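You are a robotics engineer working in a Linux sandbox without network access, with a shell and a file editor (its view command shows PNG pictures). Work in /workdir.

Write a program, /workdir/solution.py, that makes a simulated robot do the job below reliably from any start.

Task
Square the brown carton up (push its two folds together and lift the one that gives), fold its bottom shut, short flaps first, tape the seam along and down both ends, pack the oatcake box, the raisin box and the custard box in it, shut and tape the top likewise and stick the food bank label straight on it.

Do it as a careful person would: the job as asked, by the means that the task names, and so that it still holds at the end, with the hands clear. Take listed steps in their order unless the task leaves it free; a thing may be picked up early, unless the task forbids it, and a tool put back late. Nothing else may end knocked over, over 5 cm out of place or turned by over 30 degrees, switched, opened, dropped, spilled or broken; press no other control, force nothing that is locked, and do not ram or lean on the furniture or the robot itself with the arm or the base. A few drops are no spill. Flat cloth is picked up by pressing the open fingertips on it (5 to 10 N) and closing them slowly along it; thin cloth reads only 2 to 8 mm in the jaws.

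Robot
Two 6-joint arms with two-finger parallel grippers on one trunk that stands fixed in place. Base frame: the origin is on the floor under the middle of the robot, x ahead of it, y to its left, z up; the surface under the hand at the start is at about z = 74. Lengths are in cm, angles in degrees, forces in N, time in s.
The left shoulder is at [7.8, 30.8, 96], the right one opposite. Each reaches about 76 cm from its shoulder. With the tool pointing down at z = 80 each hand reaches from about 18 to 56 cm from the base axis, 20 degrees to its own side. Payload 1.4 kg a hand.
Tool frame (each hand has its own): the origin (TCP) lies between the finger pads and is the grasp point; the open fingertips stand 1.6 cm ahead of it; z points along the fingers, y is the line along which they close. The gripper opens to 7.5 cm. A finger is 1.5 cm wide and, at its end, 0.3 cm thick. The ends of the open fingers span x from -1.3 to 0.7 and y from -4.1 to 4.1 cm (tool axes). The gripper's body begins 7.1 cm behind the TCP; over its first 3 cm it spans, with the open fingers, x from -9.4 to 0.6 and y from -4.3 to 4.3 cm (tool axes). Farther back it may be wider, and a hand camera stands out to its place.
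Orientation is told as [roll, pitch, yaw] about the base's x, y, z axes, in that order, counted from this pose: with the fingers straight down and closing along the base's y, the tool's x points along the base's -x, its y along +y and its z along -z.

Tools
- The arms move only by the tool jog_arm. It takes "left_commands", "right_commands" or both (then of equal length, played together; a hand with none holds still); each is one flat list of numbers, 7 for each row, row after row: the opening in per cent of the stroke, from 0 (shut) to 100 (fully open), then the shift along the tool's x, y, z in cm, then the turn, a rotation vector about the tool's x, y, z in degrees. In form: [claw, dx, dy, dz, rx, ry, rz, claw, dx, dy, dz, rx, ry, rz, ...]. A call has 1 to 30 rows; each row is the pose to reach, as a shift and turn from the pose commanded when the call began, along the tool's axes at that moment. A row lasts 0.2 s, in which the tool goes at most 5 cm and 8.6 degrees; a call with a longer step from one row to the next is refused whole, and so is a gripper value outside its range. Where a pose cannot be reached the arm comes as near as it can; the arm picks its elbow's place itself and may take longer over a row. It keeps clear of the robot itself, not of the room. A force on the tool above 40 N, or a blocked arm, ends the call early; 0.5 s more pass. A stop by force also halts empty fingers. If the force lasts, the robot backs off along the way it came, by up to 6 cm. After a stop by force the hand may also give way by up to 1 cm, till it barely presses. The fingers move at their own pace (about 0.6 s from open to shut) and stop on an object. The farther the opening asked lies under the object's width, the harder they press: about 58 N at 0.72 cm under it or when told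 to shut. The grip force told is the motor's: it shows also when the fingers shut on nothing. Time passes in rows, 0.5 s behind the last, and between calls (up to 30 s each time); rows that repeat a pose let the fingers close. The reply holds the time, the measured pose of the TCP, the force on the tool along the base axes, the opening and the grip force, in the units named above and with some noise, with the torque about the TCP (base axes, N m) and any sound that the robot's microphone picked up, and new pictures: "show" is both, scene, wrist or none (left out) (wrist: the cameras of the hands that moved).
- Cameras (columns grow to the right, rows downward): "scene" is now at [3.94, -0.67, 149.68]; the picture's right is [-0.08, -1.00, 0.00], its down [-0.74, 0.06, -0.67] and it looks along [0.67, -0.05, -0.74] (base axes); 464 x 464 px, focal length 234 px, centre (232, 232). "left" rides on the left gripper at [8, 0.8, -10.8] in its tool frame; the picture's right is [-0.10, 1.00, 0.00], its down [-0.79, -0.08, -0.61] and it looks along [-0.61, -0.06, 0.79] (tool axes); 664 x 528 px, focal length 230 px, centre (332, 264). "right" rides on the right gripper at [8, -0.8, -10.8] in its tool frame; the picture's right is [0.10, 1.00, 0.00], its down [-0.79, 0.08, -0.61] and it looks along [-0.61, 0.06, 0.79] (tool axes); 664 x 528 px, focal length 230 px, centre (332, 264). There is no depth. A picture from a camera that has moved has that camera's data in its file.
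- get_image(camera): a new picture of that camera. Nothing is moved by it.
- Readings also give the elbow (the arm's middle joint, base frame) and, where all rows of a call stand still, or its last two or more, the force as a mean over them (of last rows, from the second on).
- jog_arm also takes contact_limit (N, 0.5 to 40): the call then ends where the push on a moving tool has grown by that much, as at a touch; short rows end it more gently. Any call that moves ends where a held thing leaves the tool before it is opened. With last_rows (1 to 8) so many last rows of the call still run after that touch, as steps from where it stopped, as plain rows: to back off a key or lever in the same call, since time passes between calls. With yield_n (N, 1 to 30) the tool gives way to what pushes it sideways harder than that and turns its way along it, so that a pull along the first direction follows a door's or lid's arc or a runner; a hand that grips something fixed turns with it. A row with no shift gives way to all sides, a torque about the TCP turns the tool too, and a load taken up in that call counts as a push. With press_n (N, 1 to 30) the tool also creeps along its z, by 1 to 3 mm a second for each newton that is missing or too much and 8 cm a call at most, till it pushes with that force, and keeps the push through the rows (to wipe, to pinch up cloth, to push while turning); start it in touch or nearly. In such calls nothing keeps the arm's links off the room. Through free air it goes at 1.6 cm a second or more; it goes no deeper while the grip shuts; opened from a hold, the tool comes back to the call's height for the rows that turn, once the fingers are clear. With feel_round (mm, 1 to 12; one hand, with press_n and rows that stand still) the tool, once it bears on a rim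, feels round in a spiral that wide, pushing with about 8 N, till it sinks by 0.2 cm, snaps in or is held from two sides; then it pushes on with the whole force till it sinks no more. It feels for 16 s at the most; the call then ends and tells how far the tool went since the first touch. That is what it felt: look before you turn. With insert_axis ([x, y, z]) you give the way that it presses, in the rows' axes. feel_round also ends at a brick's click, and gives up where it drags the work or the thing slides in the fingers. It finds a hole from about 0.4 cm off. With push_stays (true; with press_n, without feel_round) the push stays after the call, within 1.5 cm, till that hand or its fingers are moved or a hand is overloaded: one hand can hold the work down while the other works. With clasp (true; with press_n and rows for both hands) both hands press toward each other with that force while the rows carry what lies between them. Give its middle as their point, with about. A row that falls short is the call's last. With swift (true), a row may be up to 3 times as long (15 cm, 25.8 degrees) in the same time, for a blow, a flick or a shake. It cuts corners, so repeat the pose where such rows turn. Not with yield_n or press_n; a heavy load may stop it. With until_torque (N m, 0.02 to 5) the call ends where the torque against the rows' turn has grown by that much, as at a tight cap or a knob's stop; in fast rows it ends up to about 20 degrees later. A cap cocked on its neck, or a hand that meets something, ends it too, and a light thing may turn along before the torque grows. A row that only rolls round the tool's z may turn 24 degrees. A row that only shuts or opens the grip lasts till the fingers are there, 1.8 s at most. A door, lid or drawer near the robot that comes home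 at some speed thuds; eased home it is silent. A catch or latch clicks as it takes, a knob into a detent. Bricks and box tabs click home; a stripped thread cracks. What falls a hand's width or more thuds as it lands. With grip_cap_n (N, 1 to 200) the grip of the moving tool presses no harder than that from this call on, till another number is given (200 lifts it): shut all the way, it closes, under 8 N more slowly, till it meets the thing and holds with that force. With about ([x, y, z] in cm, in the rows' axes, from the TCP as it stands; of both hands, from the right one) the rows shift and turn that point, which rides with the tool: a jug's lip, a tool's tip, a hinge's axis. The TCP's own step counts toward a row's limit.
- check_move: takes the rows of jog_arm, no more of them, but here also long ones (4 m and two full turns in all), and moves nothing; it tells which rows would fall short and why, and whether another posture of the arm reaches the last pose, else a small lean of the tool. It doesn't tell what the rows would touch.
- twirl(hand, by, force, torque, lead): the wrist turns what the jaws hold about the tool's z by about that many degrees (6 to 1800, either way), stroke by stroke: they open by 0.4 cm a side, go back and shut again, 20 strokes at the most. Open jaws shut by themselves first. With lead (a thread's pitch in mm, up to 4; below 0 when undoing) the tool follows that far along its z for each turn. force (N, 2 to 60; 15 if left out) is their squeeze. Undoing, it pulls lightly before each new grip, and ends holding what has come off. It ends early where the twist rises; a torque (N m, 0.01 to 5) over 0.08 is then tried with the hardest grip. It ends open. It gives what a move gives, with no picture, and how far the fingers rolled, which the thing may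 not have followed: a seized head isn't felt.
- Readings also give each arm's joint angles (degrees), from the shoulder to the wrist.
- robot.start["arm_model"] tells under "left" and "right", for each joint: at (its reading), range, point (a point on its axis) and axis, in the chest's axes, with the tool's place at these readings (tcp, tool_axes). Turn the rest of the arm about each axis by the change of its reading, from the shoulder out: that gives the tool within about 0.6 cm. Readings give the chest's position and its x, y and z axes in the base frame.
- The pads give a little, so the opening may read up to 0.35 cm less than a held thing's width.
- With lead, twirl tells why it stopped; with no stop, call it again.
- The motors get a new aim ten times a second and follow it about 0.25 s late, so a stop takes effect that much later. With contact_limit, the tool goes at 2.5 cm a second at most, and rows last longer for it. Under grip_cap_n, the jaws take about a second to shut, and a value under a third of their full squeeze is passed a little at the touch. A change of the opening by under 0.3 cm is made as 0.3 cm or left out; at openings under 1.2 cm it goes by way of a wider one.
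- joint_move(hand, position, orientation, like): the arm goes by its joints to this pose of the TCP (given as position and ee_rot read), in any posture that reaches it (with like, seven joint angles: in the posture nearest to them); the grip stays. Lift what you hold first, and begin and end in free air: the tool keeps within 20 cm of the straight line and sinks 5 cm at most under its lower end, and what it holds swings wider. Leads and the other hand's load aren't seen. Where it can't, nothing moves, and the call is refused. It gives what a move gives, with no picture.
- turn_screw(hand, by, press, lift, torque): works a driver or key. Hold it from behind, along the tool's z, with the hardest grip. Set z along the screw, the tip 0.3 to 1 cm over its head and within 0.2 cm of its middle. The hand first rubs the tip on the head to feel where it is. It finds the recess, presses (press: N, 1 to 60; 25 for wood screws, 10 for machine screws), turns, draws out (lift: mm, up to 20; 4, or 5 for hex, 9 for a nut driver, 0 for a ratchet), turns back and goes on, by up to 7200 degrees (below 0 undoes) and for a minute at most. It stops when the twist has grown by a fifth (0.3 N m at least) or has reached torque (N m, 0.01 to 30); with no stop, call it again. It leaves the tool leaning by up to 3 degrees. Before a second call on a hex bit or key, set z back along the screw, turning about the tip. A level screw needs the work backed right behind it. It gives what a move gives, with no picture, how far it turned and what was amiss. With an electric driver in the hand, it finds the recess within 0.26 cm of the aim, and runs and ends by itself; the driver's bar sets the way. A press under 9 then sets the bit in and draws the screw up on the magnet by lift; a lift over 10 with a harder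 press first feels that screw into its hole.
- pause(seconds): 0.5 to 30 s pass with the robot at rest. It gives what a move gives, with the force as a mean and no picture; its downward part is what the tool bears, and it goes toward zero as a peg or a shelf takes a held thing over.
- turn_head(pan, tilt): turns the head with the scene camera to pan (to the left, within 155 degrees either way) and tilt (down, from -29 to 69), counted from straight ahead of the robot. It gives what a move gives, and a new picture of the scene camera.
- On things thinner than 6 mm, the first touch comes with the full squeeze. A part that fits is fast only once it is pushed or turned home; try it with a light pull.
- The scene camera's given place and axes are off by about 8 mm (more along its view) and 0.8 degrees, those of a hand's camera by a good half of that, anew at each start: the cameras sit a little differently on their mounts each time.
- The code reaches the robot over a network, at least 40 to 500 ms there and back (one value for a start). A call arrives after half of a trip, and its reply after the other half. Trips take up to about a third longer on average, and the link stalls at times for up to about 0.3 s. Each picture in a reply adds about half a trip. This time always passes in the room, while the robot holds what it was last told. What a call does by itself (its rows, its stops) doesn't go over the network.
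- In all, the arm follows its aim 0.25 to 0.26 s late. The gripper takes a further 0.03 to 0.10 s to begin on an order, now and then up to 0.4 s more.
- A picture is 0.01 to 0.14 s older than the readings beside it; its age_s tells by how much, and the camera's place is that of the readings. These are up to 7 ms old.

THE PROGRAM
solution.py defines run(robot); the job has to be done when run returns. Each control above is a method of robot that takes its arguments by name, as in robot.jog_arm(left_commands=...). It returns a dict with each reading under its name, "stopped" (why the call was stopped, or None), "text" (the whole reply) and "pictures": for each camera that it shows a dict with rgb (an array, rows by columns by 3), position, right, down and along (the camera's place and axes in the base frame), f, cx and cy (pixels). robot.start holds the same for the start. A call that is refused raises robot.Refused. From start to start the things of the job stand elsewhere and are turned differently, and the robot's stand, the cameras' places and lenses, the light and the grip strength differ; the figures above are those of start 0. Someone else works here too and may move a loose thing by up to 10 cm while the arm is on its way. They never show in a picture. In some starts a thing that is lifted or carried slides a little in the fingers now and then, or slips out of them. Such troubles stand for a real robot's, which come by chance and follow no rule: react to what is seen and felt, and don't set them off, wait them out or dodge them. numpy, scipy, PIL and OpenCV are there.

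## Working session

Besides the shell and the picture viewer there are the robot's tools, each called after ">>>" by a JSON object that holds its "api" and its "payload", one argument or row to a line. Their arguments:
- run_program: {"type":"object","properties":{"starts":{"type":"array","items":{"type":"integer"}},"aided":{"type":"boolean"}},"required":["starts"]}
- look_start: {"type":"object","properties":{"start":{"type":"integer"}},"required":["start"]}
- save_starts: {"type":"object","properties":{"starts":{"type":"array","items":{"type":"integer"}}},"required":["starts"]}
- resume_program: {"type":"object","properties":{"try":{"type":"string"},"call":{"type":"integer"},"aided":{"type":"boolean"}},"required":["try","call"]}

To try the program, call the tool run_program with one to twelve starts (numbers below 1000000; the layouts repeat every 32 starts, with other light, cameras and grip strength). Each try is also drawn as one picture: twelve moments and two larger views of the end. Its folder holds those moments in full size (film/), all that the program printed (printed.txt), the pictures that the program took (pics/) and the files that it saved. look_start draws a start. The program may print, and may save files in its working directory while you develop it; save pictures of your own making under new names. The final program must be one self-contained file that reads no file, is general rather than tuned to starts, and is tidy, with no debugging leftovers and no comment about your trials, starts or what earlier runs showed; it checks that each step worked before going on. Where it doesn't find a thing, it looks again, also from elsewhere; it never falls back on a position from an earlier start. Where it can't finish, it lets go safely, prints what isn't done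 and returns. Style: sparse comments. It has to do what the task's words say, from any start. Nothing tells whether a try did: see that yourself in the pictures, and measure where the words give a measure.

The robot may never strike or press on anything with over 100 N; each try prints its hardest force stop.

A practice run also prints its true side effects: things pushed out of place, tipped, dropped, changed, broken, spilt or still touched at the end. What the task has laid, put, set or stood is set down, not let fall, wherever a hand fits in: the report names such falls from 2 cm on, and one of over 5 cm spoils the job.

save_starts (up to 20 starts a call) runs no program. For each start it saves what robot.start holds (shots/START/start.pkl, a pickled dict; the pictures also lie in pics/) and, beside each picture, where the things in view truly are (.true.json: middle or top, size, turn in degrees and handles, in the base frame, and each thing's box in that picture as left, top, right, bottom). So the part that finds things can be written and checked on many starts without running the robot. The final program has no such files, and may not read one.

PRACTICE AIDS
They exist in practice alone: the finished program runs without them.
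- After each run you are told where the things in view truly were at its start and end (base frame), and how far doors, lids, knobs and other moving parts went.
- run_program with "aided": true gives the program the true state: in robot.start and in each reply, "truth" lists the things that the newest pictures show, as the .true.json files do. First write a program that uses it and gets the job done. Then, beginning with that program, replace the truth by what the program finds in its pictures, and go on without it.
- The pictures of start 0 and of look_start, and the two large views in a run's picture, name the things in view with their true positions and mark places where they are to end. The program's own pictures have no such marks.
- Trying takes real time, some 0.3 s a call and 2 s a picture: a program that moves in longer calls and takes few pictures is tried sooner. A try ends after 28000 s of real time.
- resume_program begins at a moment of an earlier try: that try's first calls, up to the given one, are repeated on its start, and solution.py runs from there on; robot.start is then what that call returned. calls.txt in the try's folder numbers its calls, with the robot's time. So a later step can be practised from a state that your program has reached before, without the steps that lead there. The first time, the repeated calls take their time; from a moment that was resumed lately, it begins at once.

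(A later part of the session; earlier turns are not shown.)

>>> {"api": "run_program", "payload": {
  "starts": [19,23,24,27,28,31,3,5,6,12,16,18],
  "aided": true
}}

```text
start 19: the program ran to its end; ended at 1220 s after 649 calls; force stops 0; side effects: none; picture: runs/142_start19/film.png
truly, at the start (base frame, cm): brown carton middle [36.5, -8.1, 74.2], turned -59.0 degrees; oatcake box middle [30.3, 15.9, 76.0], turned -30.0 degrees; brown carton inside top [32.7, -10.4, 81.8], turned -59.0 degrees; raisin box middle [42.1, 22.5, 75.8], turned -84.0 degrees; custard box middle [54.0, 16.6, 76.1], turned -84.0 degrees; food bank label middle [67.9, 6.6, 81.5], turned -65.0 degrees; brown carton left bottom flap middle [27.4, -9.5, 74.8], turned to 0.0 degrees (shut 90.0, open 0.0); brown carton front bottom flap middle [28.9, -12.7, 74.2], turned to 0.0 degrees (shut 90.0, open 0.0); brown carton left wall middle [34.7, -5.1, 74.8], turned to 2.0 degrees (shut 90.0, open 0.0); brown carton back bottom flap middle [36.6, -25.5, 75.1], turned to 0.0 degrees (shut 90.0, open 0.0); brown carton back wall middle [44.2, -21.0, 75.1], turned to 178.0 degrees (shut 90.0, open 0.0); brown carton left top flap middle [42.0, -0.7, 74.8], turned to 0.0 degrees (shut 90.0, open 0.0); brown carton front top flap middle [44.1, -3.6, 74.2], turned to 0.0 degrees (shut 90.0, open 0.0); brown carton back top flap middle [51.8, -16.4, 75.1], turned to 0.0 degrees (shut 90.0, open 0.0); red tape gun middle [47.8, -44.8, 76.9], turned 30.0 degrees
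truly, at the end (base frame, cm): brown carton middle [46.7, -1.0, 79.2], turned -90.0 degrees; food bank label middle [41.0, -1.3, 84.5], turned 1.0 degrees; red tape gun middle [47.0, -45.5, 76.9], turned 26.0 degrees
truly, parts that move: brown carton left bottom flap turns from 90 (shut) to 0 (open) degrees: 0 at the start, 0 to 162.2 on the way, 89.7 at the end; brown carton front bottom flap turns from 90 (shut) to 0 (open) degrees: 0 at the start, -2.2 to 90.7 on the way, 90 at the end; brown carton left wall turns from 90 (shut) to 0 (open) degrees: 2 at the start, 2 to 135 on the way, 89.3 at the end; brown carton back bottom flap turns from 90 (shut) to 0 (open) degrees: 0 at the start, -5.8 to 90.7 on the way, 90 at the end; brown carton back wall turns from 90 (shut) to 0 (open) degrees: 178 at the start, 45 to 178 on the way, 90.7 at the end; brown carton left top flap turns from 90 (shut) to 0 (open) degrees: 0 at the start, 0 to 96.7 on the way, 89.8 at the end; brown carton front top flap turns from 90 (shut) to 0 (open) degrees: 0 at the start, -0.9 to 90.3 on the way, 90.1 at the end; brown carton back top flap turns from 90 (shut) to 0 (open) degrees: 0 at the start, -3.5 to 90.3 on the way, 90.1 at the end
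END stow 1216.0

start 23: the program ran to its end; ended at 848 s after 443 calls; force stops 0; side effects: none; picture: runs/142_start23/film.png
truly, at the start (base frame, cm): brown carton middle [42.5, -16.5, 74.2], turned -97.0 degrees; oatcake box middle [31.3, 14.0, 76.0], turned -79.0 degrees; brown carton inside top [38.1, -16.0, 81.8], turned -97.0 degrees; raisin box middle [41.6, 14.0, 75.8], turned 64.0 degrees; custard box middle [54.3, 5.9, 76.1], turned -113.0 degrees; food bank label middle [67.9, -2.6, 81.5], turned -98.0 degrees; brown carton left bottom flap middle [34.5, -12.0, 74.8], turned to 0.0 degrees (shut 90.0, open 0.0); brown carton front bottom flap middle [33.7, -15.5, 74.2], turned to 0.0 degrees (shut 90.0, open 0.0); brown carton back bottom flap middle [31.9, -30.4, 75.1], turned to 0.0 degrees (shut 90.0, open 0.0); brown carton left wall middle [42.9, -13.0, 74.8], turned to 2.0 degrees (shut 90.0, open 0.0); brown carton back wall middle [40.8, -31.4, 75.1], turned to 178.0 degrees (shut 90.0, open 0.0); brown carton left top flap middle [51.4, -14.0, 74.8], turned to 0.0 degrees (shut 90.0, open 0.0); brown carton front top flap middle [51.3, -17.6, 74.2], turned to 0.0 degrees (shut 90.0, open 0.0); brown carton back top flap middle [49.6, -32.4, 75.1], turned to 0.0 degrees (shut 90.0, open 0.0)
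truly, at the end (base frame, cm): brown carton middle [32.9, -0.3, 86.6], turned -88.0 degrees; food bank label middle [67.9, -2.6, 81.5], turned -98.0 degrees; brown carton left bottom flap middle [40.2, 7.1, 90.9], turned to 96.8 degrees (shut 90.0, open 0.0); brown carton left wall middle [40.2, 10.9, 86.6], turned to 87.5 degrees (shut 90.0, open 0.0); brown carton front bottom flap middle [35.9, -0.2, 94.0], turned to 53.0 degrees (shut 90.0, open 0.0); brown carton back bottom flap middle [45.2, -0.5, 94.0], turned to 53.4 degrees (shut 90.0, open 0.0); brown carton back wall middle [48.2, -0.4, 86.6], turned to 92.5 degrees (shut 90.0, open 0.0); brown carton right bottom flap middle [41.0, -7.7, 90.8], turned to 97.5 degrees (shut 90.0, open 0.0); brown carton left top flap middle [40.2, 10.8, 78.2], turned to 1.3 degrees (shut 90.0, open 0.0); red tape gun middle [62.9, -49.6, 76.9], turned 77.0 degrees; brown carton front top flap middle [32.9, -0.3, 77.8], turned to 0.1 degrees (shut 90.0, open 0.0); brown carton back top flap middle [48.2, -0.4, 77.8], turned to 1.1 degrees (shut 90.0, open 0.0); brown carton right wall middle [40.9, -11.5, 86.6], turned to 87.5 degrees (shut 90.0, open 0.0); carton leaflet middle [84.1, -43.9, 87.3], turned -90.0 degrees; label feeder middle [70.5, -3.0, 77.7], turned -98.0 degrees
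truly, parts that move: brown carton left bottom flap turns from 90 (shut) to 0 (open) degrees: 0 at the start, -5.6 to 161 on the way, 96.8 at the end; brown carton front bottom flap turns from 90 (shut) to 0 (open) degrees: 0 at the start, -2.6 to 90.5 on the way, 53 at the end; brown carton back bottom flap turns from 90 (shut) to 0 (open) degrees: 0 at the start, -9.1 to 90.6 on the way, 53.4 at the end; brown carton left wall turns from 90 (shut) to 0 (open) degrees: 2 at the start, 2 to 135 on the way, 87.5 at the end; brown carton back wall turns from 90 (shut) to 0 (open) degrees: 178 at the start, 45 to 178 on the way, 92.5 at the end; brown carton left top flap turns from 90 (shut) to 0 (open) degrees: 0 at the start, 0 to 1.6 on the way, 1.3 at the end; brown carton front top flap turns from 90 (shut) to 0 (open) degrees: 0 at the start, -1.6 to 5.9 on the way, 0.1 at the end; brown carton back top flap turns from 90 (shut) to 0 (open) degrees: 0 at the start, -1.9 to 4.1 on the way, 1.1 at the end
square_up: the carton is not square
  ! t540 right hand out of reach, approached as far as the arm can: row 1 (row 1: the arm can't take that pose from this posture; short by 0.0 cm and 3.0 degrees)
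tape_end: the tape does not cover the seam and the end
tape_end: the tape does not cover the seam and the end
  ! t730 right hand out of reach, approached as far as the arm can: row 1 (row 1: the arm can't take that pose from this posture; short by 0.0 cm and 4.0 degrees)
tape_end: the tape does not cover the seam and the end
  ! t839 heard: thud
  ! t839 stopped in row 27 (right hand): the held thing left the tool; the commanded pose is now the measured one
tape_end: an arm was stopped on its way
TROUBLE tape1 an arm was stopped on its way 845.0
END tape1 845.0

start 24: the program ran to its end; ended at 1404 s after 828 calls; force stops 0; side effects: none; picture: runs/142_start24/film.png
truly, at the start (base frame, cm): brown carton middle [45.4, -11.4, 74.2], turned -92.0 degrees; oatcake box middle [39.7, 21.1, 76.0], turned 104.0 degrees; brown carton inside top [40.9, -11.2, 81.8], turned -92.0 degrees; raisin box middle [51.6, 23.8, 75.8], turned -35.0 degrees; custard box middle [49.5, 10.4, 76.1], turned 95.0 degrees; food bank label middle [64.8, 5.9, 81.5], turned -73.0 degrees; brown carton left bottom flap middle [37.0, -7.5, 74.8], turned to 0.0 degrees (shut 90.0, open 0.0); brown carton front bottom flap middle [36.5, -11.0, 74.2], turned to 0.0 degrees (shut 90.0, open 0.0); brown carton back bottom flap middle [35.9, -26.0, 75.1], turned to 0.0 degrees (shut 90.0, open 0.0); brown carton left wall middle [45.5, -7.9, 74.8], turned to 2.0 degrees (shut 90.0, open 0.0); brown carton back wall middle [44.8, -26.3, 75.1], turned to 178.0 degrees (shut 90.0, open 0.0); brown carton left top flap middle [54.0, -8.2, 74.8], turned to 0.0 degrees (shut 90.0, open 0.0); brown carton front top flap middle [54.3, -11.7, 74.2], turned to 0.0 degrees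 (shut 90.0, open 0.0); brown carton back top flap middle [53.7, -26.7, 75.1], turned to 0.0 degrees (shut 90.0, open 0.0); label feeder middle [67.3, 6.7, 77.7], turned -73.0 degrees; red tape gun middle [48.8, -49.0, 76.9], turned 20.0 degrees
truly, at the end (base frame, cm): brown carton middle [47.0, -0.2, 79.2], turned -86.0 degrees; food bank label middle [42.4, -2.2, 84.5], turned 6.0 degrees; red tape gun middle [48.9, -48.7, 76.9], turned 21.0 degrees
truly, parts that move: brown carton left bottom flap turns from 90 (shut) to 0 (open) degrees: 0 at the start, 0 to 160.1 on the way, 89.7 at the end; brown carton front bottom flap turns from 90 (shut) to 0 (open) degrees: 0 at the start, -3.4 to 90.5 on the way, 90 at the end; brown carton back bottom flap turns from 90 (shut) to 0 (open) degrees: 0 at the start, -8.6 to 90.5 on the way, 90 at the end; brown carton left wall turns from 90 (shut) to 0 (open) degrees: 2 at the start, 2 to 135 on the way, 87.6 at the end; brown carton back wall turns from 90 (shut) to 0 (open) degrees: 178 at the start, 45 to 178 on the way, 92.4 at the end; brown carton left top flap turns from 90 (shut) to 0 (open) degrees: 0 at the start, 0 to 96.7 on the way, 89.7 at the end; brown carton front top flap turns from 90 (shut) to 0 (open) degrees: 0 at the start, -1.4 to 90.3 on the way, 90 at the end; brown carton back top flap turns from 90 (shut) to 0 (open) degrees: 0 at the start, -6.4 to 90.3 on the way, 90 at the end
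  ! t572 right hand out of reach, approached as far as the arm can: row 1 (row 1: the arm can't take that pose from this posture; short by 0.0 cm and 3.0 degrees)
tape_end: the tape does not cover the seam and the end
tape_end: the tape does not cover the seam and the end
  ! t752 right hand out of reach, approached as far as the arm can: row 1 (row 1: the arm can't take that pose from this posture; short by 0.0 cm and 3.0 degrees)
  ! t1306 stopped in row 6 (right hand): the held thing left the tool; the commanded pose is now the measured one
END stow 1401.1

start 27: the program ran to its end; ended at 1169 s after 644 calls; force stops 0; side effects: none; picture: runs/142_start27/film.png
truly, at the start (base frame, cm): brown carton middle [43.8, -4.0, 74.2], turned -91.0 degrees; oatcake box middle [36.5, 20.0, 76.0], turned -87.0 degrees; brown carton inside top [39.3, -3.9, 81.8], turned -91.0 degrees; raisin box middle [46.7, 25.9, 75.8], turned 72.0 degrees; custard box middle [58.1, 17.8, 76.1], turned 4.0 degrees; food bank label middle [69.0, 10.0, 81.5], turned -90.0 degrees; brown carton front bottom flap middle [34.9, -3.8, 74.2], turned to 0.0 degrees (shut 90.0, open 0.0); brown carton left bottom flap middle [35.3, -0.3, 74.8], turned to 0.0 degrees (shut 90.0, open 0.0); brown carton back bottom flap middle [34.7, -18.8, 75.1], turned to 0.0 degrees (shut 90.0, open 0.0); brown carton left wall middle [43.8, -0.4, 74.8], turned to 2.0 degrees (shut 90.0, open 0.0); brown carton back wall middle [43.6, -18.9, 75.1], turned to 178.0 degrees (shut 90.0, open 0.0); brown carton front top flap middle [52.6, -4.1, 74.2], turned to 0.0 degrees (shut 90.0, open 0.0); brown carton left top flap middle [52.3, -0.5, 74.8], turned to 0.0 degrees (shut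 90.0, open 0.0); brown carton back top flap middle [52.5, -19.1, 75.1], turned to 0.0 degrees (shut 90.0, open 0.0); red tape gun middle [53.4, -39.6, 76.9], turned 10.0 degrees
truly, at the end (base frame, cm): brown carton middle [46.6, -0.8, 79.2], turned -90.0 degrees; food bank label middle [41.3, -0.1, 84.5], turned 179.0 degrees
truly, parts that move: brown carton front bottom flap turns from 90 (shut) to 0 (open) degrees: 0 at the start, -1.8 to 90.5 on the way, 90 at the end; brown carton left bottom flap turns from 90 (shut) to 0 (open) degrees: 0 at the start, 0 to 161.1 on the way, 89.7 at the end; brown carton back bottom flap turns from 90 (shut) to 0 (open) degrees: 0 at the start, -9.2 to 90.4 on the way, 90 at the end; brown carton left wall turns from 90 (shut) to 0 (open) degrees: 2 at the start, 2 to 135 on the way, 87.6 at the end; brown carton back wall turns from 90 (shut) to 0 (open) degrees: 178 at the start, 45 to 178 on the way, 92.4 at the end; brown carton front top flap turns from 90 (shut) to 0 (open) degrees: 0 at the start, -0.8 to 90.3 on the way, 90.3 at the end; brown carton left top flap turns from 90 (shut) to 0 (open) degrees: 0 at the start, 0 to 96.7 on the way, 90 at the end; brown carton back top flap turns from 90 (shut) to 0 (open) degrees: 0 at the start, -6.8 to 90.3 on the way, 90.2 at the end
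  ! t1084 stopped in row 4 (left hand): the held thing left the tool; the commanded pose is now the measured one
END stow 1165.2

start 28: the program ran to its end; ended at 1181 s after 681 calls; force stops 0; side effects: none; picture: runs/142_start28/film.png
truly, at the start (base frame, cm): brown carton middle [37.7, -11.9, 74.2], turned -71.0 degrees; oatcake box middle [29.4, 19.5, 76.0], turned -75.0 degrees; brown carton inside top [33.5, -13.3, 81.8], turned -71.0 degrees; raisin box middle [40.0, 16.4, 75.8], turned 70.0 degrees; custard box middle [53.2, 11.6, 76.1], turned -89.0 degrees; food bank label middle [66.8, 7.9, 81.5], turned -102.0 degrees; brown carton left bottom flap middle [28.5, -11.3, 74.8], turned to 0.0 degrees (shut 90.0, open 0.0); brown carton front bottom flap middle [29.3, -14.7, 74.2], turned to 0.0 degrees (shut 90.0, open 0.0); brown carton left wall middle [36.6, -8.5, 74.8], turned to 2.0 degrees (shut 90.0, open 0.0); brown carton left top flap middle [44.6, -5.8, 74.8], turned to 0.0 degrees (shut 90.0, open 0.0); brown carton front top flap middle [46.1, -9.0, 74.2], turned to 0.0 degrees (shut 90.0, open 0.0); brown carton back bottom flap middle [34.1, -28.9, 75.1], turned to 0.0 degrees (shut 90.0, open 0.0); brown carton back wall middle [42.5, -26.1, 75.1], turned to 178.0 degrees (shut 90.0, open 0.0); brown carton back top flap middle [50.9, -23.2, 75.1], turned to 0.0 degrees (shut 90.0, open 0.0); label feeder middle [69.4, 7.3, 77.7], turned -102.0 degrees
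truly, at the end (base frame, cm): brown carton middle [46.2, 0.2, 79.2], turned -86.0 degrees; food bank label middle [40.9, -0.7, 84.8], turned -175.0 degrees; red tape gun middle [45.0, -53.5, 76.9], turned 27.0 degrees
truly, parts that move: brown carton left bottom flap turns from 90 (shut) to 0 (open) degrees: 0 at the start, -0.5 to 160.5 on the way, 89.7 at the end; brown carton front bottom flap turns from 90 (shut) to 0 (open) degrees: 0 at the start, -2.5 to 90.5 on the way, 89.9 at the end; brown carton left wall turns from 90 (shut) to 0 (open) degrees: 2 at the start, 2 to 135 on the way, 87.8 at the end; brown carton left top flap turns from 90 (shut) to 0 (open) degrees: 0 at the start, 0 to 96.8 on the way, 89.7 at the end; brown carton front top flap turns from 90 (shut) to 0 (open) degrees: 0 at the start, -1.8 to 90.3 on the way, 90 at the end; brown carton back bottom flap turns from 90 (shut) to 0 (open) degrees: 0 at the start, -1.2 to 90.4 on the way, 89.9 at the end; brown carton back wall turns from 90 (shut) to 0 (open) degrees: 178 at the start, 45 to 178 on the way, 92.2 at the end; brown carton back top flap turns from 90 (shut) to 0 (open) degrees: 0 at the start, -1.5 to 90.3 on the way, 88.3 at the end
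topple: the carton did not tip over
  ! t634 stopped in row 3 (left hand): the held thing left the tool; the commanded pose is now the measured one
pack: an arm was stopped
END stow 1177.8

start 31: the program ran to its end; ended at 338 s after 164 calls; force stops 0; side effects: none; picture: runs/142_start31/film.png
truly, at the start (base frame, cm): brown carton middle [48.5, -24.5, 74.2], turned -79.0 degrees; oatcake box middle [45.3, -1.9, 76.0], turned -84.0 degrees; brown carton inside top [44.1, -25.3, 81.8], turned -79.0 degrees; raisin box middle [58.4, 13.8, 75.8], turned 69.0 degrees; custard box middle [56.3, -2.8, 76.1], turned 168.0 degrees; food bank label middle [70.1, -15.0, 81.5], turned -87.0 degrees; brown carton left bottom flap middle [39.5, -22.6, 74.8], turned to 0.0 degrees (shut 90.0, open 0.0); brown carton front bottom flap middle [39.8, -26.1, 74.2], turned to 0.0 degrees (shut 90.0, open 0.0); brown carton left wall middle [47.9, -21.0, 74.8], turned to 2.0 degrees (shut 90.0, open 0.0); brown carton back bottom flap middle [42.6, -40.9, 75.1], turned to 0.0 degrees (shut 90.0, open 0.0); brown carton back wall middle [51.3, -39.2, 75.1], turned to 178.0 degrees (shut 90.0, open 0.0); brown carton left top flap middle [56.2, -19.4, 74.8], turned to 0.0 degrees (shut 90.0, open 0.0); brown carton front top flap middle [57.2, -22.8, 74.2], turned to 0.0 degrees (shut 90.0, open 0.0); brown carton back top flap middle [60.0, -37.5, 75.1], turned to 0.0 degrees (shut 90.0, open 0.0); label feeder middle [72.7, -14.8, 77.7], turned -87.0 degrees
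truly, at the end (base frame, cm): brown carton middle [51.8, -20.5, 74.2], turned -87.0 degrees; oatcake box middle [46.1, 31.7, 76.0], turned -92.0 degrees; brown carton inside top [47.3, -20.8, 81.9], turned -87.0 degrees; custard box middle [54.8, 32.5, 76.1], turned 87.0 degrees; food bank label middle [70.1, -15.0, 81.5], turned -87.0 degrees; brown carton left bottom flap middle [43.1, -17.5, 74.8], turned to 0.4 degrees (shut 90.0, open 0.0); brown carton front bottom flap middle [42.9, -21.0, 74.2], turned to -0.0 degrees (shut 90.0, open 0.0); brown carton right bottom flap middle [44.4, -39.5, 74.4], turned to -0.0 degrees (shut 90.0, open 0.0); brown carton back bottom flap middle [43.8, -36.0, 75.1], turned to 0.0 degrees (shut 90.0, open 0.0); brown carton left wall middle [51.6, -17.0, 74.8], turned to 2.0 degrees (shut 90.0, open 0.0); brown carton right wall middle [52.9, -39.0, 74.4], turned to 2.0 degrees (shut 90.0, open 0.0); brown carton back wall middle [52.7, -35.4, 75.1], turned to 178.0 degrees (shut 90.0, open 0.0); brown carton left top flap middle [60.1, -16.5, 74.8], turned to 0.0 degrees (shut 90.0, open 0.0); brown carton front top flap middle [60.7, -20.0, 74.2], turned to 0.0 degrees (shut 90.0, open 0.0); brown carton back top flap middle [61.5, -34.9, 75.1], turned to 0.0 degrees (shut 90.0, open 0.0); red tape gun middle [59.0, -64.2, 76.9], turned 8.0 degrees
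truly, parts that move: brown carton left bottom flap turns from 90 (shut) to 0 (open) degrees: 0 at the start, 0 to 0.5 on the way, 0.4 at the end; brown carton front bottom flap turns from 90 (shut) to 0 (open) degrees: 0 at the start, 0 to 0 on the way, -0 at the end; brown carton left wall turns from 90 (shut) to 0 (open) degrees: 2 at the start, 2 to 2 on the way, 2 at the end; brown carton back bottom flap turns from 90 (shut) to 0 (open) degrees: 0 at the start, 0 to 0 on the way, 0 at the end; brown carton back wall turns from 90 (shut) to 0 (open) degrees: 178 at the start, 178 to 178 on the way, 178 at the end; brown carton left top flap turns from 90 (shut) to 0 (open) degrees: 0 at the start, 0 to 0 on the way, 0 at the end; brown carton front top flap turns from 90 (shut) to 0 (open) degrees: 0 at the start, 0 to 0 on the way, 0 at the end; brown carton back top flap turns from 90 (shut) to 0 (open) degrees: 0 at the start, 0 to 0 on the way, 0 at the end
square_up: found no hold on the lower layer
square_up: found no hold on the lower layer
square_up: found no hold on the lower layer
square_up: found no hold on the lower layer
TROUBLE square found no hold on the lower layer 334.6
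END square 334.6

start 3: the program ran to its end; ended at 2882 s after 1607 calls; force stops 0; side effects: none; picture: runs/142_start3/film.png
truly, at the start (base frame, cm): brown carton middle [47.0, -7.5, 74.2], turned -90.0 degrees; oatcake box middle [34.4, 17.0, 76.0], turned 64.0 degrees; brown carton inside top [42.5, -7.5, 81.8], turned -90.0 degrees; raisin box middle [47.7, 17.2, 75.8], turned 84.0 degrees; custard box middle [58.7, 15.9, 76.1], turned -134.0 degrees; food bank label middle [69.0, 5.0, 81.5], turned -90.0 degrees; brown carton front bottom flap middle [38.1, -7.5, 74.2], turned to 0.0 degrees (shut 90.0, open 0.0); brown carton back bottom flap middle [38.1, -22.5, 75.1], turned to 0.0 degrees (shut 90.0, open 0.0); brown carton left bottom flap middle [38.5, -4.0, 74.8], turned to 0.0 degrees (shut 90.0, open 0.0); brown carton back wall middle [47.0, -22.5, 75.1], turned to 178.0 degrees (shut 90.0, open 0.0); brown carton left wall middle [47.0, -4.0, 74.8], turned to 2.0 degrees (shut 90.0, open 0.0); brown carton front top flap middle [55.9, -7.5, 74.2], turned to 0.0 degrees (shut 90.0, open 0.0); brown carton left top flap middle [55.5, -4.0, 74.8], turned to 0.0 degrees (shut 90.0, open 0.0); brown carton back top flap middle [55.9, -22.5, 75.1], turned to 0.0 degrees (shut 90.0, open 0.0); red tape gun middle [53.4, -44.6, 76.9], turned 10.0 degrees
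truly, at the end (base frame, cm): brown carton middle [47.0, -0.3, 79.2], turned -86.0 degrees; food bank label middle [41.2, -1.0, 84.6], turned -174.0 degrees
truly, parts that move: brown carton front bottom flap turns from 90 (shut) to 0 (open) degrees: 0 at the start, -1.9 to 90.4 on the way, 90 at the end; brown carton back bottom flap turns from 90 (shut) to 0 (open) degrees: 0 at the start, -3.5 to 90.4 on the way, 90 at the end; brown carton left bottom flap turns from 90 (shut) to 0 (open) degrees: 0 at the start, 0 to 156.1 on the way, 89.7 at the end; brown carton back wall turns from 90 (shut) to 0 (open) degrees: 178 at the start, 45 to 178 on the way, 91.5 at the end; brown carton left wall turns from 90 (shut) to 0 (open) degrees: 2 at the start, 2 to 135 on the way, 88.5 at the end; brown carton front top flap turns from 90 (shut) to 0 (open) degrees: 0 at the start, -3.8 to 90.3 on the way, 90 at the end; brown carton left top flap turns from 90 (shut) to 0 (open) degrees: 0 at the start, 0 to 97 on the way, 89.7 at the end; brown carton back top flap turns from 90 (shut) to 0 (open) degrees: 0 at the start, -2.1 to 90.3 on the way, 89.2 at the end
square_up: the carton is not square
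fold_long: a long flap still stands
fold_long: a long flap still stands
fold_long: a long flap still stands
END stow 2877.1

start 5: the program ran to its end; ended at 1402 s after 813 calls; force stops 0; side effects: none; picture: runs/142_start5/film.png
truly, at the start (base frame, cm): brown carton middle [47.4, -6.6, 74.2], turned -93.0 degrees; oatcake box middle [38.2, 20.4, 76.0], turned -72.0 degrees; brown carton inside top [42.9, -6.4, 81.8], turned -93.0 degrees; raisin box middle [48.5, 13.3, 75.8], turned -81.0 degrees; custard box middle [50.9, 29.0, 76.1], turned -107.0 degrees; food bank label middle [61.1, 10.3, 81.5], turned -124.0 degrees; brown carton back bottom flap middle [37.7, -21.1, 75.1], turned to 0.0 degrees (shut 90.0, open 0.0); brown carton front bottom flap middle [38.5, -6.1, 74.2], turned to 0.0 degrees (shut 90.0, open 0.0); brown carton left bottom flap middle [39.1, -2.6, 74.8], turned to 0.0 degrees (shut 90.0, open 0.0); brown carton back wall middle [46.6, -21.6, 75.1], turned to 178.0 degrees (shut 90.0, open 0.0); brown carton left wall middle [47.6, -3.1, 74.8], turned to 2.0 degrees (shut 90.0, open 0.0); label feeder middle [63.3, 8.8, 77.7], turned -124.0 degrees; brown carton back top flap middle [55.5, -22.0, 75.1], turned to 0.0 degrees (shut 90.0, open 0.0); brown carton front top flap middle [56.3, -7.1, 74.2], turned to 0.0 degrees (shut 90.0, open 0.0); brown carton left top flap middle [56.1, -3.5, 74.8], turned to 0.0 degrees (shut 90.0, open 0.0)
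truly, at the end (base frame, cm): food bank label middle [40.6, 0.1, 84.7], turned -178.0 degrees
truly, parts that move: brown carton back bottom flap turns from 90 (shut) to 0 (open) degrees: 0 at the start, -0.8 to 90.5 on the way, 90 at the end; brown carton front bottom flap turns from 90 (shut) to 0 (open) degrees: 0 at the start, -2.6 to 90.5 on the way, 90 at the end; brown carton left bottom flap turns from 90 (shut) to 0 (open) degrees: 0 at the start, 0 to 159.7 on the way, 89.7 at the end; brown carton back wall turns from 90 (shut) to 0 (open) degrees: 178 at the start, 45 to 178 on the way, 90.7 at the end; brown carton left wall turns from 90 (shut) to 0 (open) degrees: 2 at the start, 2 to 135 on the way, 89.3 at the end; brown carton back top flap turns from 90 (shut) to 0 (open) degrees: 0 at the start, -0.7 to 90.3 on the way, 89.1 at the end; brown carton front top flap turns from 90 (shut) to 0 (open) degrees: 0 at the start, -1.8 to 90.3 on the way, 90 at the end; brown carton left top flap turns from 90 (shut) to 0 (open) degrees: 0 at the start, 0 to 96.9 on the way, 89.7 at the end
topple: the carton did not tip over
topple: the carton did not tip over
topple: the carton did not tip over
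tape_end: the tape does not cover the seam and the end
END stow 1398.3

start 6: the program ran to its end; ended at 1198 s after 682 calls; force stops 0; side effects: none; picture: runs/142_start6/film.png
truly, at the start (base frame, cm): brown carton middle [47.0, -2.5, 74.2], turned -90.0 degrees; oatcake box middle [35.4, 25.5, 76.0], turned -80.0 degrees; brown carton inside top [42.5, -2.5, 81.8], turned -90.0 degrees; raisin box middle [46.4, 18.4, 75.8], turned 4.0 degrees; custard box middle [53.7, 29.6, 76.1], turned -5.0 degrees; food bank label middle [69.0, 10.0, 81.5], turned -90.0 degrees; brown carton back bottom flap middle [38.1, -17.5, 75.1], turned to 0.0 degrees (shut 90.0, open 0.0); brown carton front bottom flap middle [38.1, -2.5, 74.2], turned to 0.0 degrees (shut 90.0, open 0.0); brown carton left bottom flap middle [38.5, 1.0, 74.8], turned to 0.0 degrees (shut 90.0, open 0.0); brown carton back wall middle [47.0, -17.5, 75.1], turned to 178.0 degrees (shut 90.0, open 0.0); brown carton left wall middle [47.0, 1.0, 74.8], turned to 2.0 degrees (shut 90.0, open 0.0); brown carton back top flap middle [55.9, -17.5, 75.1], turned to 0.0 degrees (shut 90.0, open 0.0); brown carton front top flap middle [55.9, -2.5, 74.2], turned to 0.0 degrees (shut 90.0, open 0.0); brown carton left top flap middle [55.5, 1.0, 74.8], turned to 0.0 degrees (shut 90.0, open 0.0); label feeder middle [71.6, 10.0, 77.7], turned -90.0 degrees; red tape gun middle [53.4, -39.6, 76.9], turned 10.0 degrees
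truly, at the end (base frame, cm): food bank label middle [40.4, 0.1, 84.5], turned -176.0 degrees
truly, parts that move: brown carton back bottom flap turns from 90 (shut) to 0 (open) degrees: 0 at the start, -7.9 to 90.6 on the way, 90 at the end; brown carton front bottom flap turns from 90 (shut) to 0 (open) degrees: 0 at the start, -2.2 to 90.5 on the way, 90 at the end; brown carton left bottom flap turns from 90 (shut) to 0 (open) degrees: 0 at the start, 0 to 159.3 on the way, 89.7 at the end; brown carton back wall turns from 90 (shut) to 0 (open) degrees: 178 at the start, 45 to 178 on the way, 92.6 at the end; brown carton left wall turns from 90 (shut) to 0 (open) degrees: 2 at the start, 2 to 135 on the way, 87.4 at the end; brown carton back top flap turns from 90 (shut) to 0 (open) degrees: 0 at the start, -5.7 to 90.4 on the way, 90 at the end; brown carton front top flap turns from 90 (shut) to 0 (open) degrees: 0 at the start, -2.1 to 90.3 on the way, 90.1 at the end; brown carton left top flap turns from 90 (shut) to 0 (open) degrees: 0 at the start, 0 to 96.8 on the way, 89.8 at the end
  ! t1111 stopped in row 5 (left hand): the held thing left the tool; the commanded pose is now the measured one
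END stow 1194.3

start 12: the program ran to its end; ended at 1563 s after 884 calls; force stops 0; side effects: none; picture: runs/142_start12/film.png
truly, at the start (base frame, cm): brown carton middle [42.0, -17.5, 74.2], turned -90.0 degrees; oatcake box middle [30.9, 6.3, 76.0], turned -97.0 degrees; brown carton inside top [37.5, -17.5, 81.8], turned -90.0 degrees; raisin box middle [39.3, 7.3, 75.8], turned -88.0 degrees; custard box middle [48.8, 7.8, 76.1], turned -112.0 degrees; food bank label middle [64.0, -5.0, 81.5], turned -90.0 degrees; brown carton left bottom flap middle [33.5, -14.0, 74.8], turned to 0.0 degrees (shut 90.0, open 0.0); brown carton front bottom flap middle [33.1, -17.5, 74.2], turned to 0.0 degrees (shut 90.0, open 0.0); brown carton left wall middle [42.0, -14.0, 74.8], turned to 2.0 degrees (shut 90.0, open 0.0); brown carton back bottom flap middle [33.1, -32.5, 75.1], turned to 0.0 degrees (shut 90.0, open 0.0); brown carton back wall middle [42.0, -32.5, 75.1], turned to 178.0 degrees (shut 90.0, open 0.0); brown carton left top flap middle [50.5, -14.0, 74.8], turned to 0.0 degrees (shut 90.0, open 0.0); brown carton front top flap middle [50.9, -17.5, 74.2], turned to 0.0 degrees (shut 90.0, open 0.0); brown carton back top flap middle [50.9, -32.5, 75.1], turned to 0.0 degrees (shut 90.0, open 0.0); label feeder middle [66.6, -5.0, 77.7], turned -90.0 degrees; red tape gun middle [48.4, -54.6, 76.9], turned 10.0 degrees
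truly, at the end (base frame, cm): brown carton middle [47.1, -0.3, 79.2], turned -84.0 degrees; food bank label middle [41.8, -1.8, 84.7], turned -175.0 degrees; red tape gun middle [47.6, -53.8, 76.9], turned 12.0 degrees
truly, parts that move: brown carton left bottom flap turns from 90 (shut) to 0 (open) degrees: 0 at the start, 0 to 162.2 on the way, 89.7 at the end; brown carton front bottom flap turns from 90 (shut) to 0 (open) degrees: 0 at the start, -2.8 to 90.6 on the way, 90 at the end; brown carton left wall turns from 90 (shut) to 0 (open) degrees: 2 at the start, 2 to 135 on the way, 88.1 at the end; brown carton back bottom flap turns from 90 (shut) to 0 (open) degrees: 0 at the start, -9.3 to 90.6 on the way, 90 at the end; brown carton back wall turns from 90 (shut) to 0 (open) degrees: 178 at the start, 45 to 178 on the way, 91.9 at the end; brown carton left top flap turns from 90 (shut) to 0 (open) degrees: 0 at the start, -1.9 to 96.7 on the way, 89.7 at the end; brown carton front top flap turns from 90 (shut) to 0 (open) degrees: 0 at the start, -1.8 to 90.3 on the way, 90 at the end; brown carton back top flap turns from 90 (shut) to 0 (open) degrees: 0 at the start, -5.6 to 90.3 on the way, 89.1 at the end
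  ! t401 right hand out of reach, approached as far as the arm can: row 1 (row 1: the arm can't take that pose from this posture; short by 0.0 cm and 3.0 degrees)
tape_end: the tape does not cover the seam and the end
  ! t496 right hand out of reach, approached as far as the arm can: row 1 (row 1: the arm can't take that pose from this posture; short by 0.0 cm and 3.0 degrees)
tape_end: the tape does not cover the seam and the end
  ! t592 right hand out of reach, approached as far as the arm can: row 1 (row 1: the arm can't take that pose from this posture; short by 0.0 cm and 3.0 degrees)
  ! t742 heard: thud
  ! t743 stopped in row 1 (right hand): the held thing left the tool; the commanded pose is now the measured one
tape_end: an arm was stopped on its way
END stow 1558.8

start 16: the program ran to its end; ended at 1317 s after 754 calls; force stops 0; side effects: none; picture: runs/142_start16/film.png
truly, at the start (base frame, cm): oatcake box middle [44.0, 20.1, 76.0], turned -78.0 degrees; brown carton inside top [47.7, -8.8, 81.8], turned -93.0 degrees; raisin box middle [47.1, 8.3, 75.8], turned -179.0 degrees; custard box middle [62.5, 21.2, 76.1], turned 148.0 degrees; food bank label middle [70.4, -1.5, 81.5], turned -93.0 degrees; brown carton front bottom flap middle [43.3, -8.6, 74.2], turned to 0.0 degrees (shut 90.0, open 0.0); brown carton left bottom flap middle [43.9, -5.1, 74.8], turned to 0.0 degrees (shut 90.0, open 0.0); brown carton back bottom flap middle [42.6, -23.6, 75.1], turned to 0.0 degrees (shut 90.0, open 0.0); brown carton left wall middle [52.4, -5.5, 74.8], turned to 2.0 degrees (shut 90.0, open 0.0); brown carton back wall middle [51.5, -24.0, 75.1], turned to 178.0 degrees (shut 90.0, open 0.0); brown carton left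 top flap middle [60.8, -5.9, 74.8], turned to 0.0 degrees (shut 90.0, open 0.0); brown carton front top flap middle [61.1, -9.5, 74.2], turned to 0.0 degrees (shut 90.0, open 0.0)
truly, at the end (base frame, cm): brown carton middle [49.7, -0.6, 79.2], turned -89.0 degrees; food bank label middle [44.8, -0.4, 84.5], turned -178.0 degrees; red tape gun middle [52.6, -48.2, 76.9], turned -3.0 degrees
truly, parts that move: brown carton front bottom flap turns from 90 (shut) to 0 (open) degrees: 0 at the start, -2.7 to 90.6 on the way, 90 at the end; brown carton left bottom flap turns from 90 (shut) to 0 (open) degrees: 0 at the start, 0 to 163.4 on the way, 89.7 at the end; brown carton back bottom flap turns from 90 (shut) to 0 (open) degrees: 0 at the start, -7.9 to 90.6 on the way, 90 at the end; brown carton left wall turns from 90 (shut) to 0 (open) degrees: 2 at the start, 2 to 135 on the way, 87.9 at the end; brown carton back wall turns from 90 (shut) to 0 (open) degrees: 178 at the start, 45 to 178 on the way, 92.1 at the end; brown carton left top flap turns from 90 (shut) to 0 (open) degrees: 0 at the start, 0 to 96.7 on the way, 89.7 at the end; brown carton front top flap turns from 90 (shut) to 0 (open) degrees: 0 at the start, -0.5 to 90.3 on the way, 89.9 at the end; brown carton back top flap turns from 90 (shut) to 0 (open) degrees: 0 at the start, -4.2 to 90.3 on the way, 90 at the end
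  ! t894 stopped in row 5 (right hand): the held thing left the tool; the commanded pose is now the measured one
tape_end: an arm was stopped
END stow 1312.9

start 18: the program ran to its end; ended at 821 s after 449 calls; force stops 0; side effects: none; picture: runs/142_start18/film.png
truly, at the start (base frame, cm): brown carton middle [38.9, -15.7, 74.2], turned -97.0 degrees; oatcake box middle [27.0, 14.4, 76.0], turned 83.0 degrees; brown carton inside top [34.4, -15.2, 81.8], turned -97.0 degrees; raisin box middle [38.3, 5.5, 75.8], turned -98.0 degrees; custard box middle [47.0, 7.4, 76.1], turned -91.0 degrees; food bank label middle [59.6, 6.5, 81.5], turned -56.0 degrees; brown carton left wall middle [39.3, -12.2, 74.8], turned to 2.0 degrees (shut 90.0, open 0.0); brown carton left bottom flap middle [30.9, -11.2, 74.8], turned to 0.0 degrees (shut 90.0, open 0.0); brown carton front bottom flap middle [30.1, -14.6, 74.2], turned to 0.0 degrees (shut 90.0, open 0.0); brown carton left top flap middle [47.7, -13.2, 74.8], turned to 0.0 degrees (shut 90.0, open 0.0); brown carton back wall middle [37.1, -30.6, 75.1], turned to 178.0 degrees (shut 90.0, open 0.0); brown carton front top flap middle [47.7, -16.7, 74.2], turned to 0.0 degrees (shut 90.0, open 0.0); brown carton back bottom flap middle [28.3, -29.5, 75.1], turned to 0.0 degrees (shut 90.0, open 0.0); brown carton back top flap middle [45.9, -31.6, 75.1], turned to 0.0 degrees (shut 90.0, open 0.0); label feeder middle [61.7, 8.0, 77.7], turned -56.0 degrees; red tape gun middle [41.2, -53.9, 76.9], turned 25.0 degrees
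truly, at the end (base frame, cm): brown carton middle [55.7, -0.7, 86.7], turned 95.0 degrees; brown carton inside top [48.0, -1.3, 91.1], turned 95.0 degrees; food bank label middle [52.6, 9.1, 75.1], turned -59.0 degrees; red tape gun middle [36.8, -56.0, 76.9], turned 56.0 degrees
truly, parts that move: brown carton left wall turns from 90 (shut) to 0 (open) degrees: 2 at the start, 2 to 135 on the way, 88.2 at the end; brown carton left bottom flap turns from 90 (shut) to 0 (open) degrees: 0 at the start, 0 to 159.1 on the way, 93.1 at the end; brown carton front bottom flap turns from 90 (shut) to 0 (open) degrees: 0 at the start, -2.7 to 90.5 on the way, 90.2 at the end; brown carton left top flap turns from 90 (shut) to 0 (open) degrees: 0 at the start, 0 to 0 on the way, 0 at the end; brown carton back wall turns from 90 (shut) to 0 (open) degrees: 178 at the start, 45 to 178 on the way, 91.8 at the end; brown carton front top flap turns from 90 (shut) to 0 (open) degrees: 0 at the start, -2.9 to 5.7 on the way, -1.1 at the end; brown carton back bottom flap turns from 90 (shut) to 0 (open) degrees: 0 at the start, -2.4 to 90.5 on the way, 89.4 at the end; brown carton back top flap turns from 90 (shut) to 0 (open) degrees: 0 at the start, -1 to 8.9 on the way, 0.3 at the end
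  ! t491 stopped in row 5 (right hand): the held thing left the tool; the commanded pose is now the measured one
tape_end: an arm was stopped
topple: the carton did not tip over
topple: the carton did not tip over
topple: the carton did not tip over
topple: the carton did not tip over
TROUBLE topple the carton did not tip over 816.7
END topple 816.7
```

```bash
cd /workdir; ls runs | grep '^142'; cat lg.sh; wc src/*.py
```

```text
142_start12
142_start16
142_start18
142_start19
142_start23
142_start24
142_start27
142_start28
142_start3
142_start31
142_start5
142_start6
# lg.sh run start pattern [n] [width]
grep -E "$3" /workdir/runs/$1_start$2/full.txt | cut -c1-${5:-150} | tail -${4:-30}
   242   1429  11216 src/bot.py
    61    624   4490 src/dev.py
   472   3406  24981 src/eyes.py
    67    627   4527 src/fake.py
   976   5978  52389 src/job.py
   173    957   6016 src/kin.py
    12     80    667 src/main.py
   213   1658  10049 src/poses.py
     7     18    155 src/x1.py
     1      5     18 src/x2.py
  2224  14782 114508 total
```

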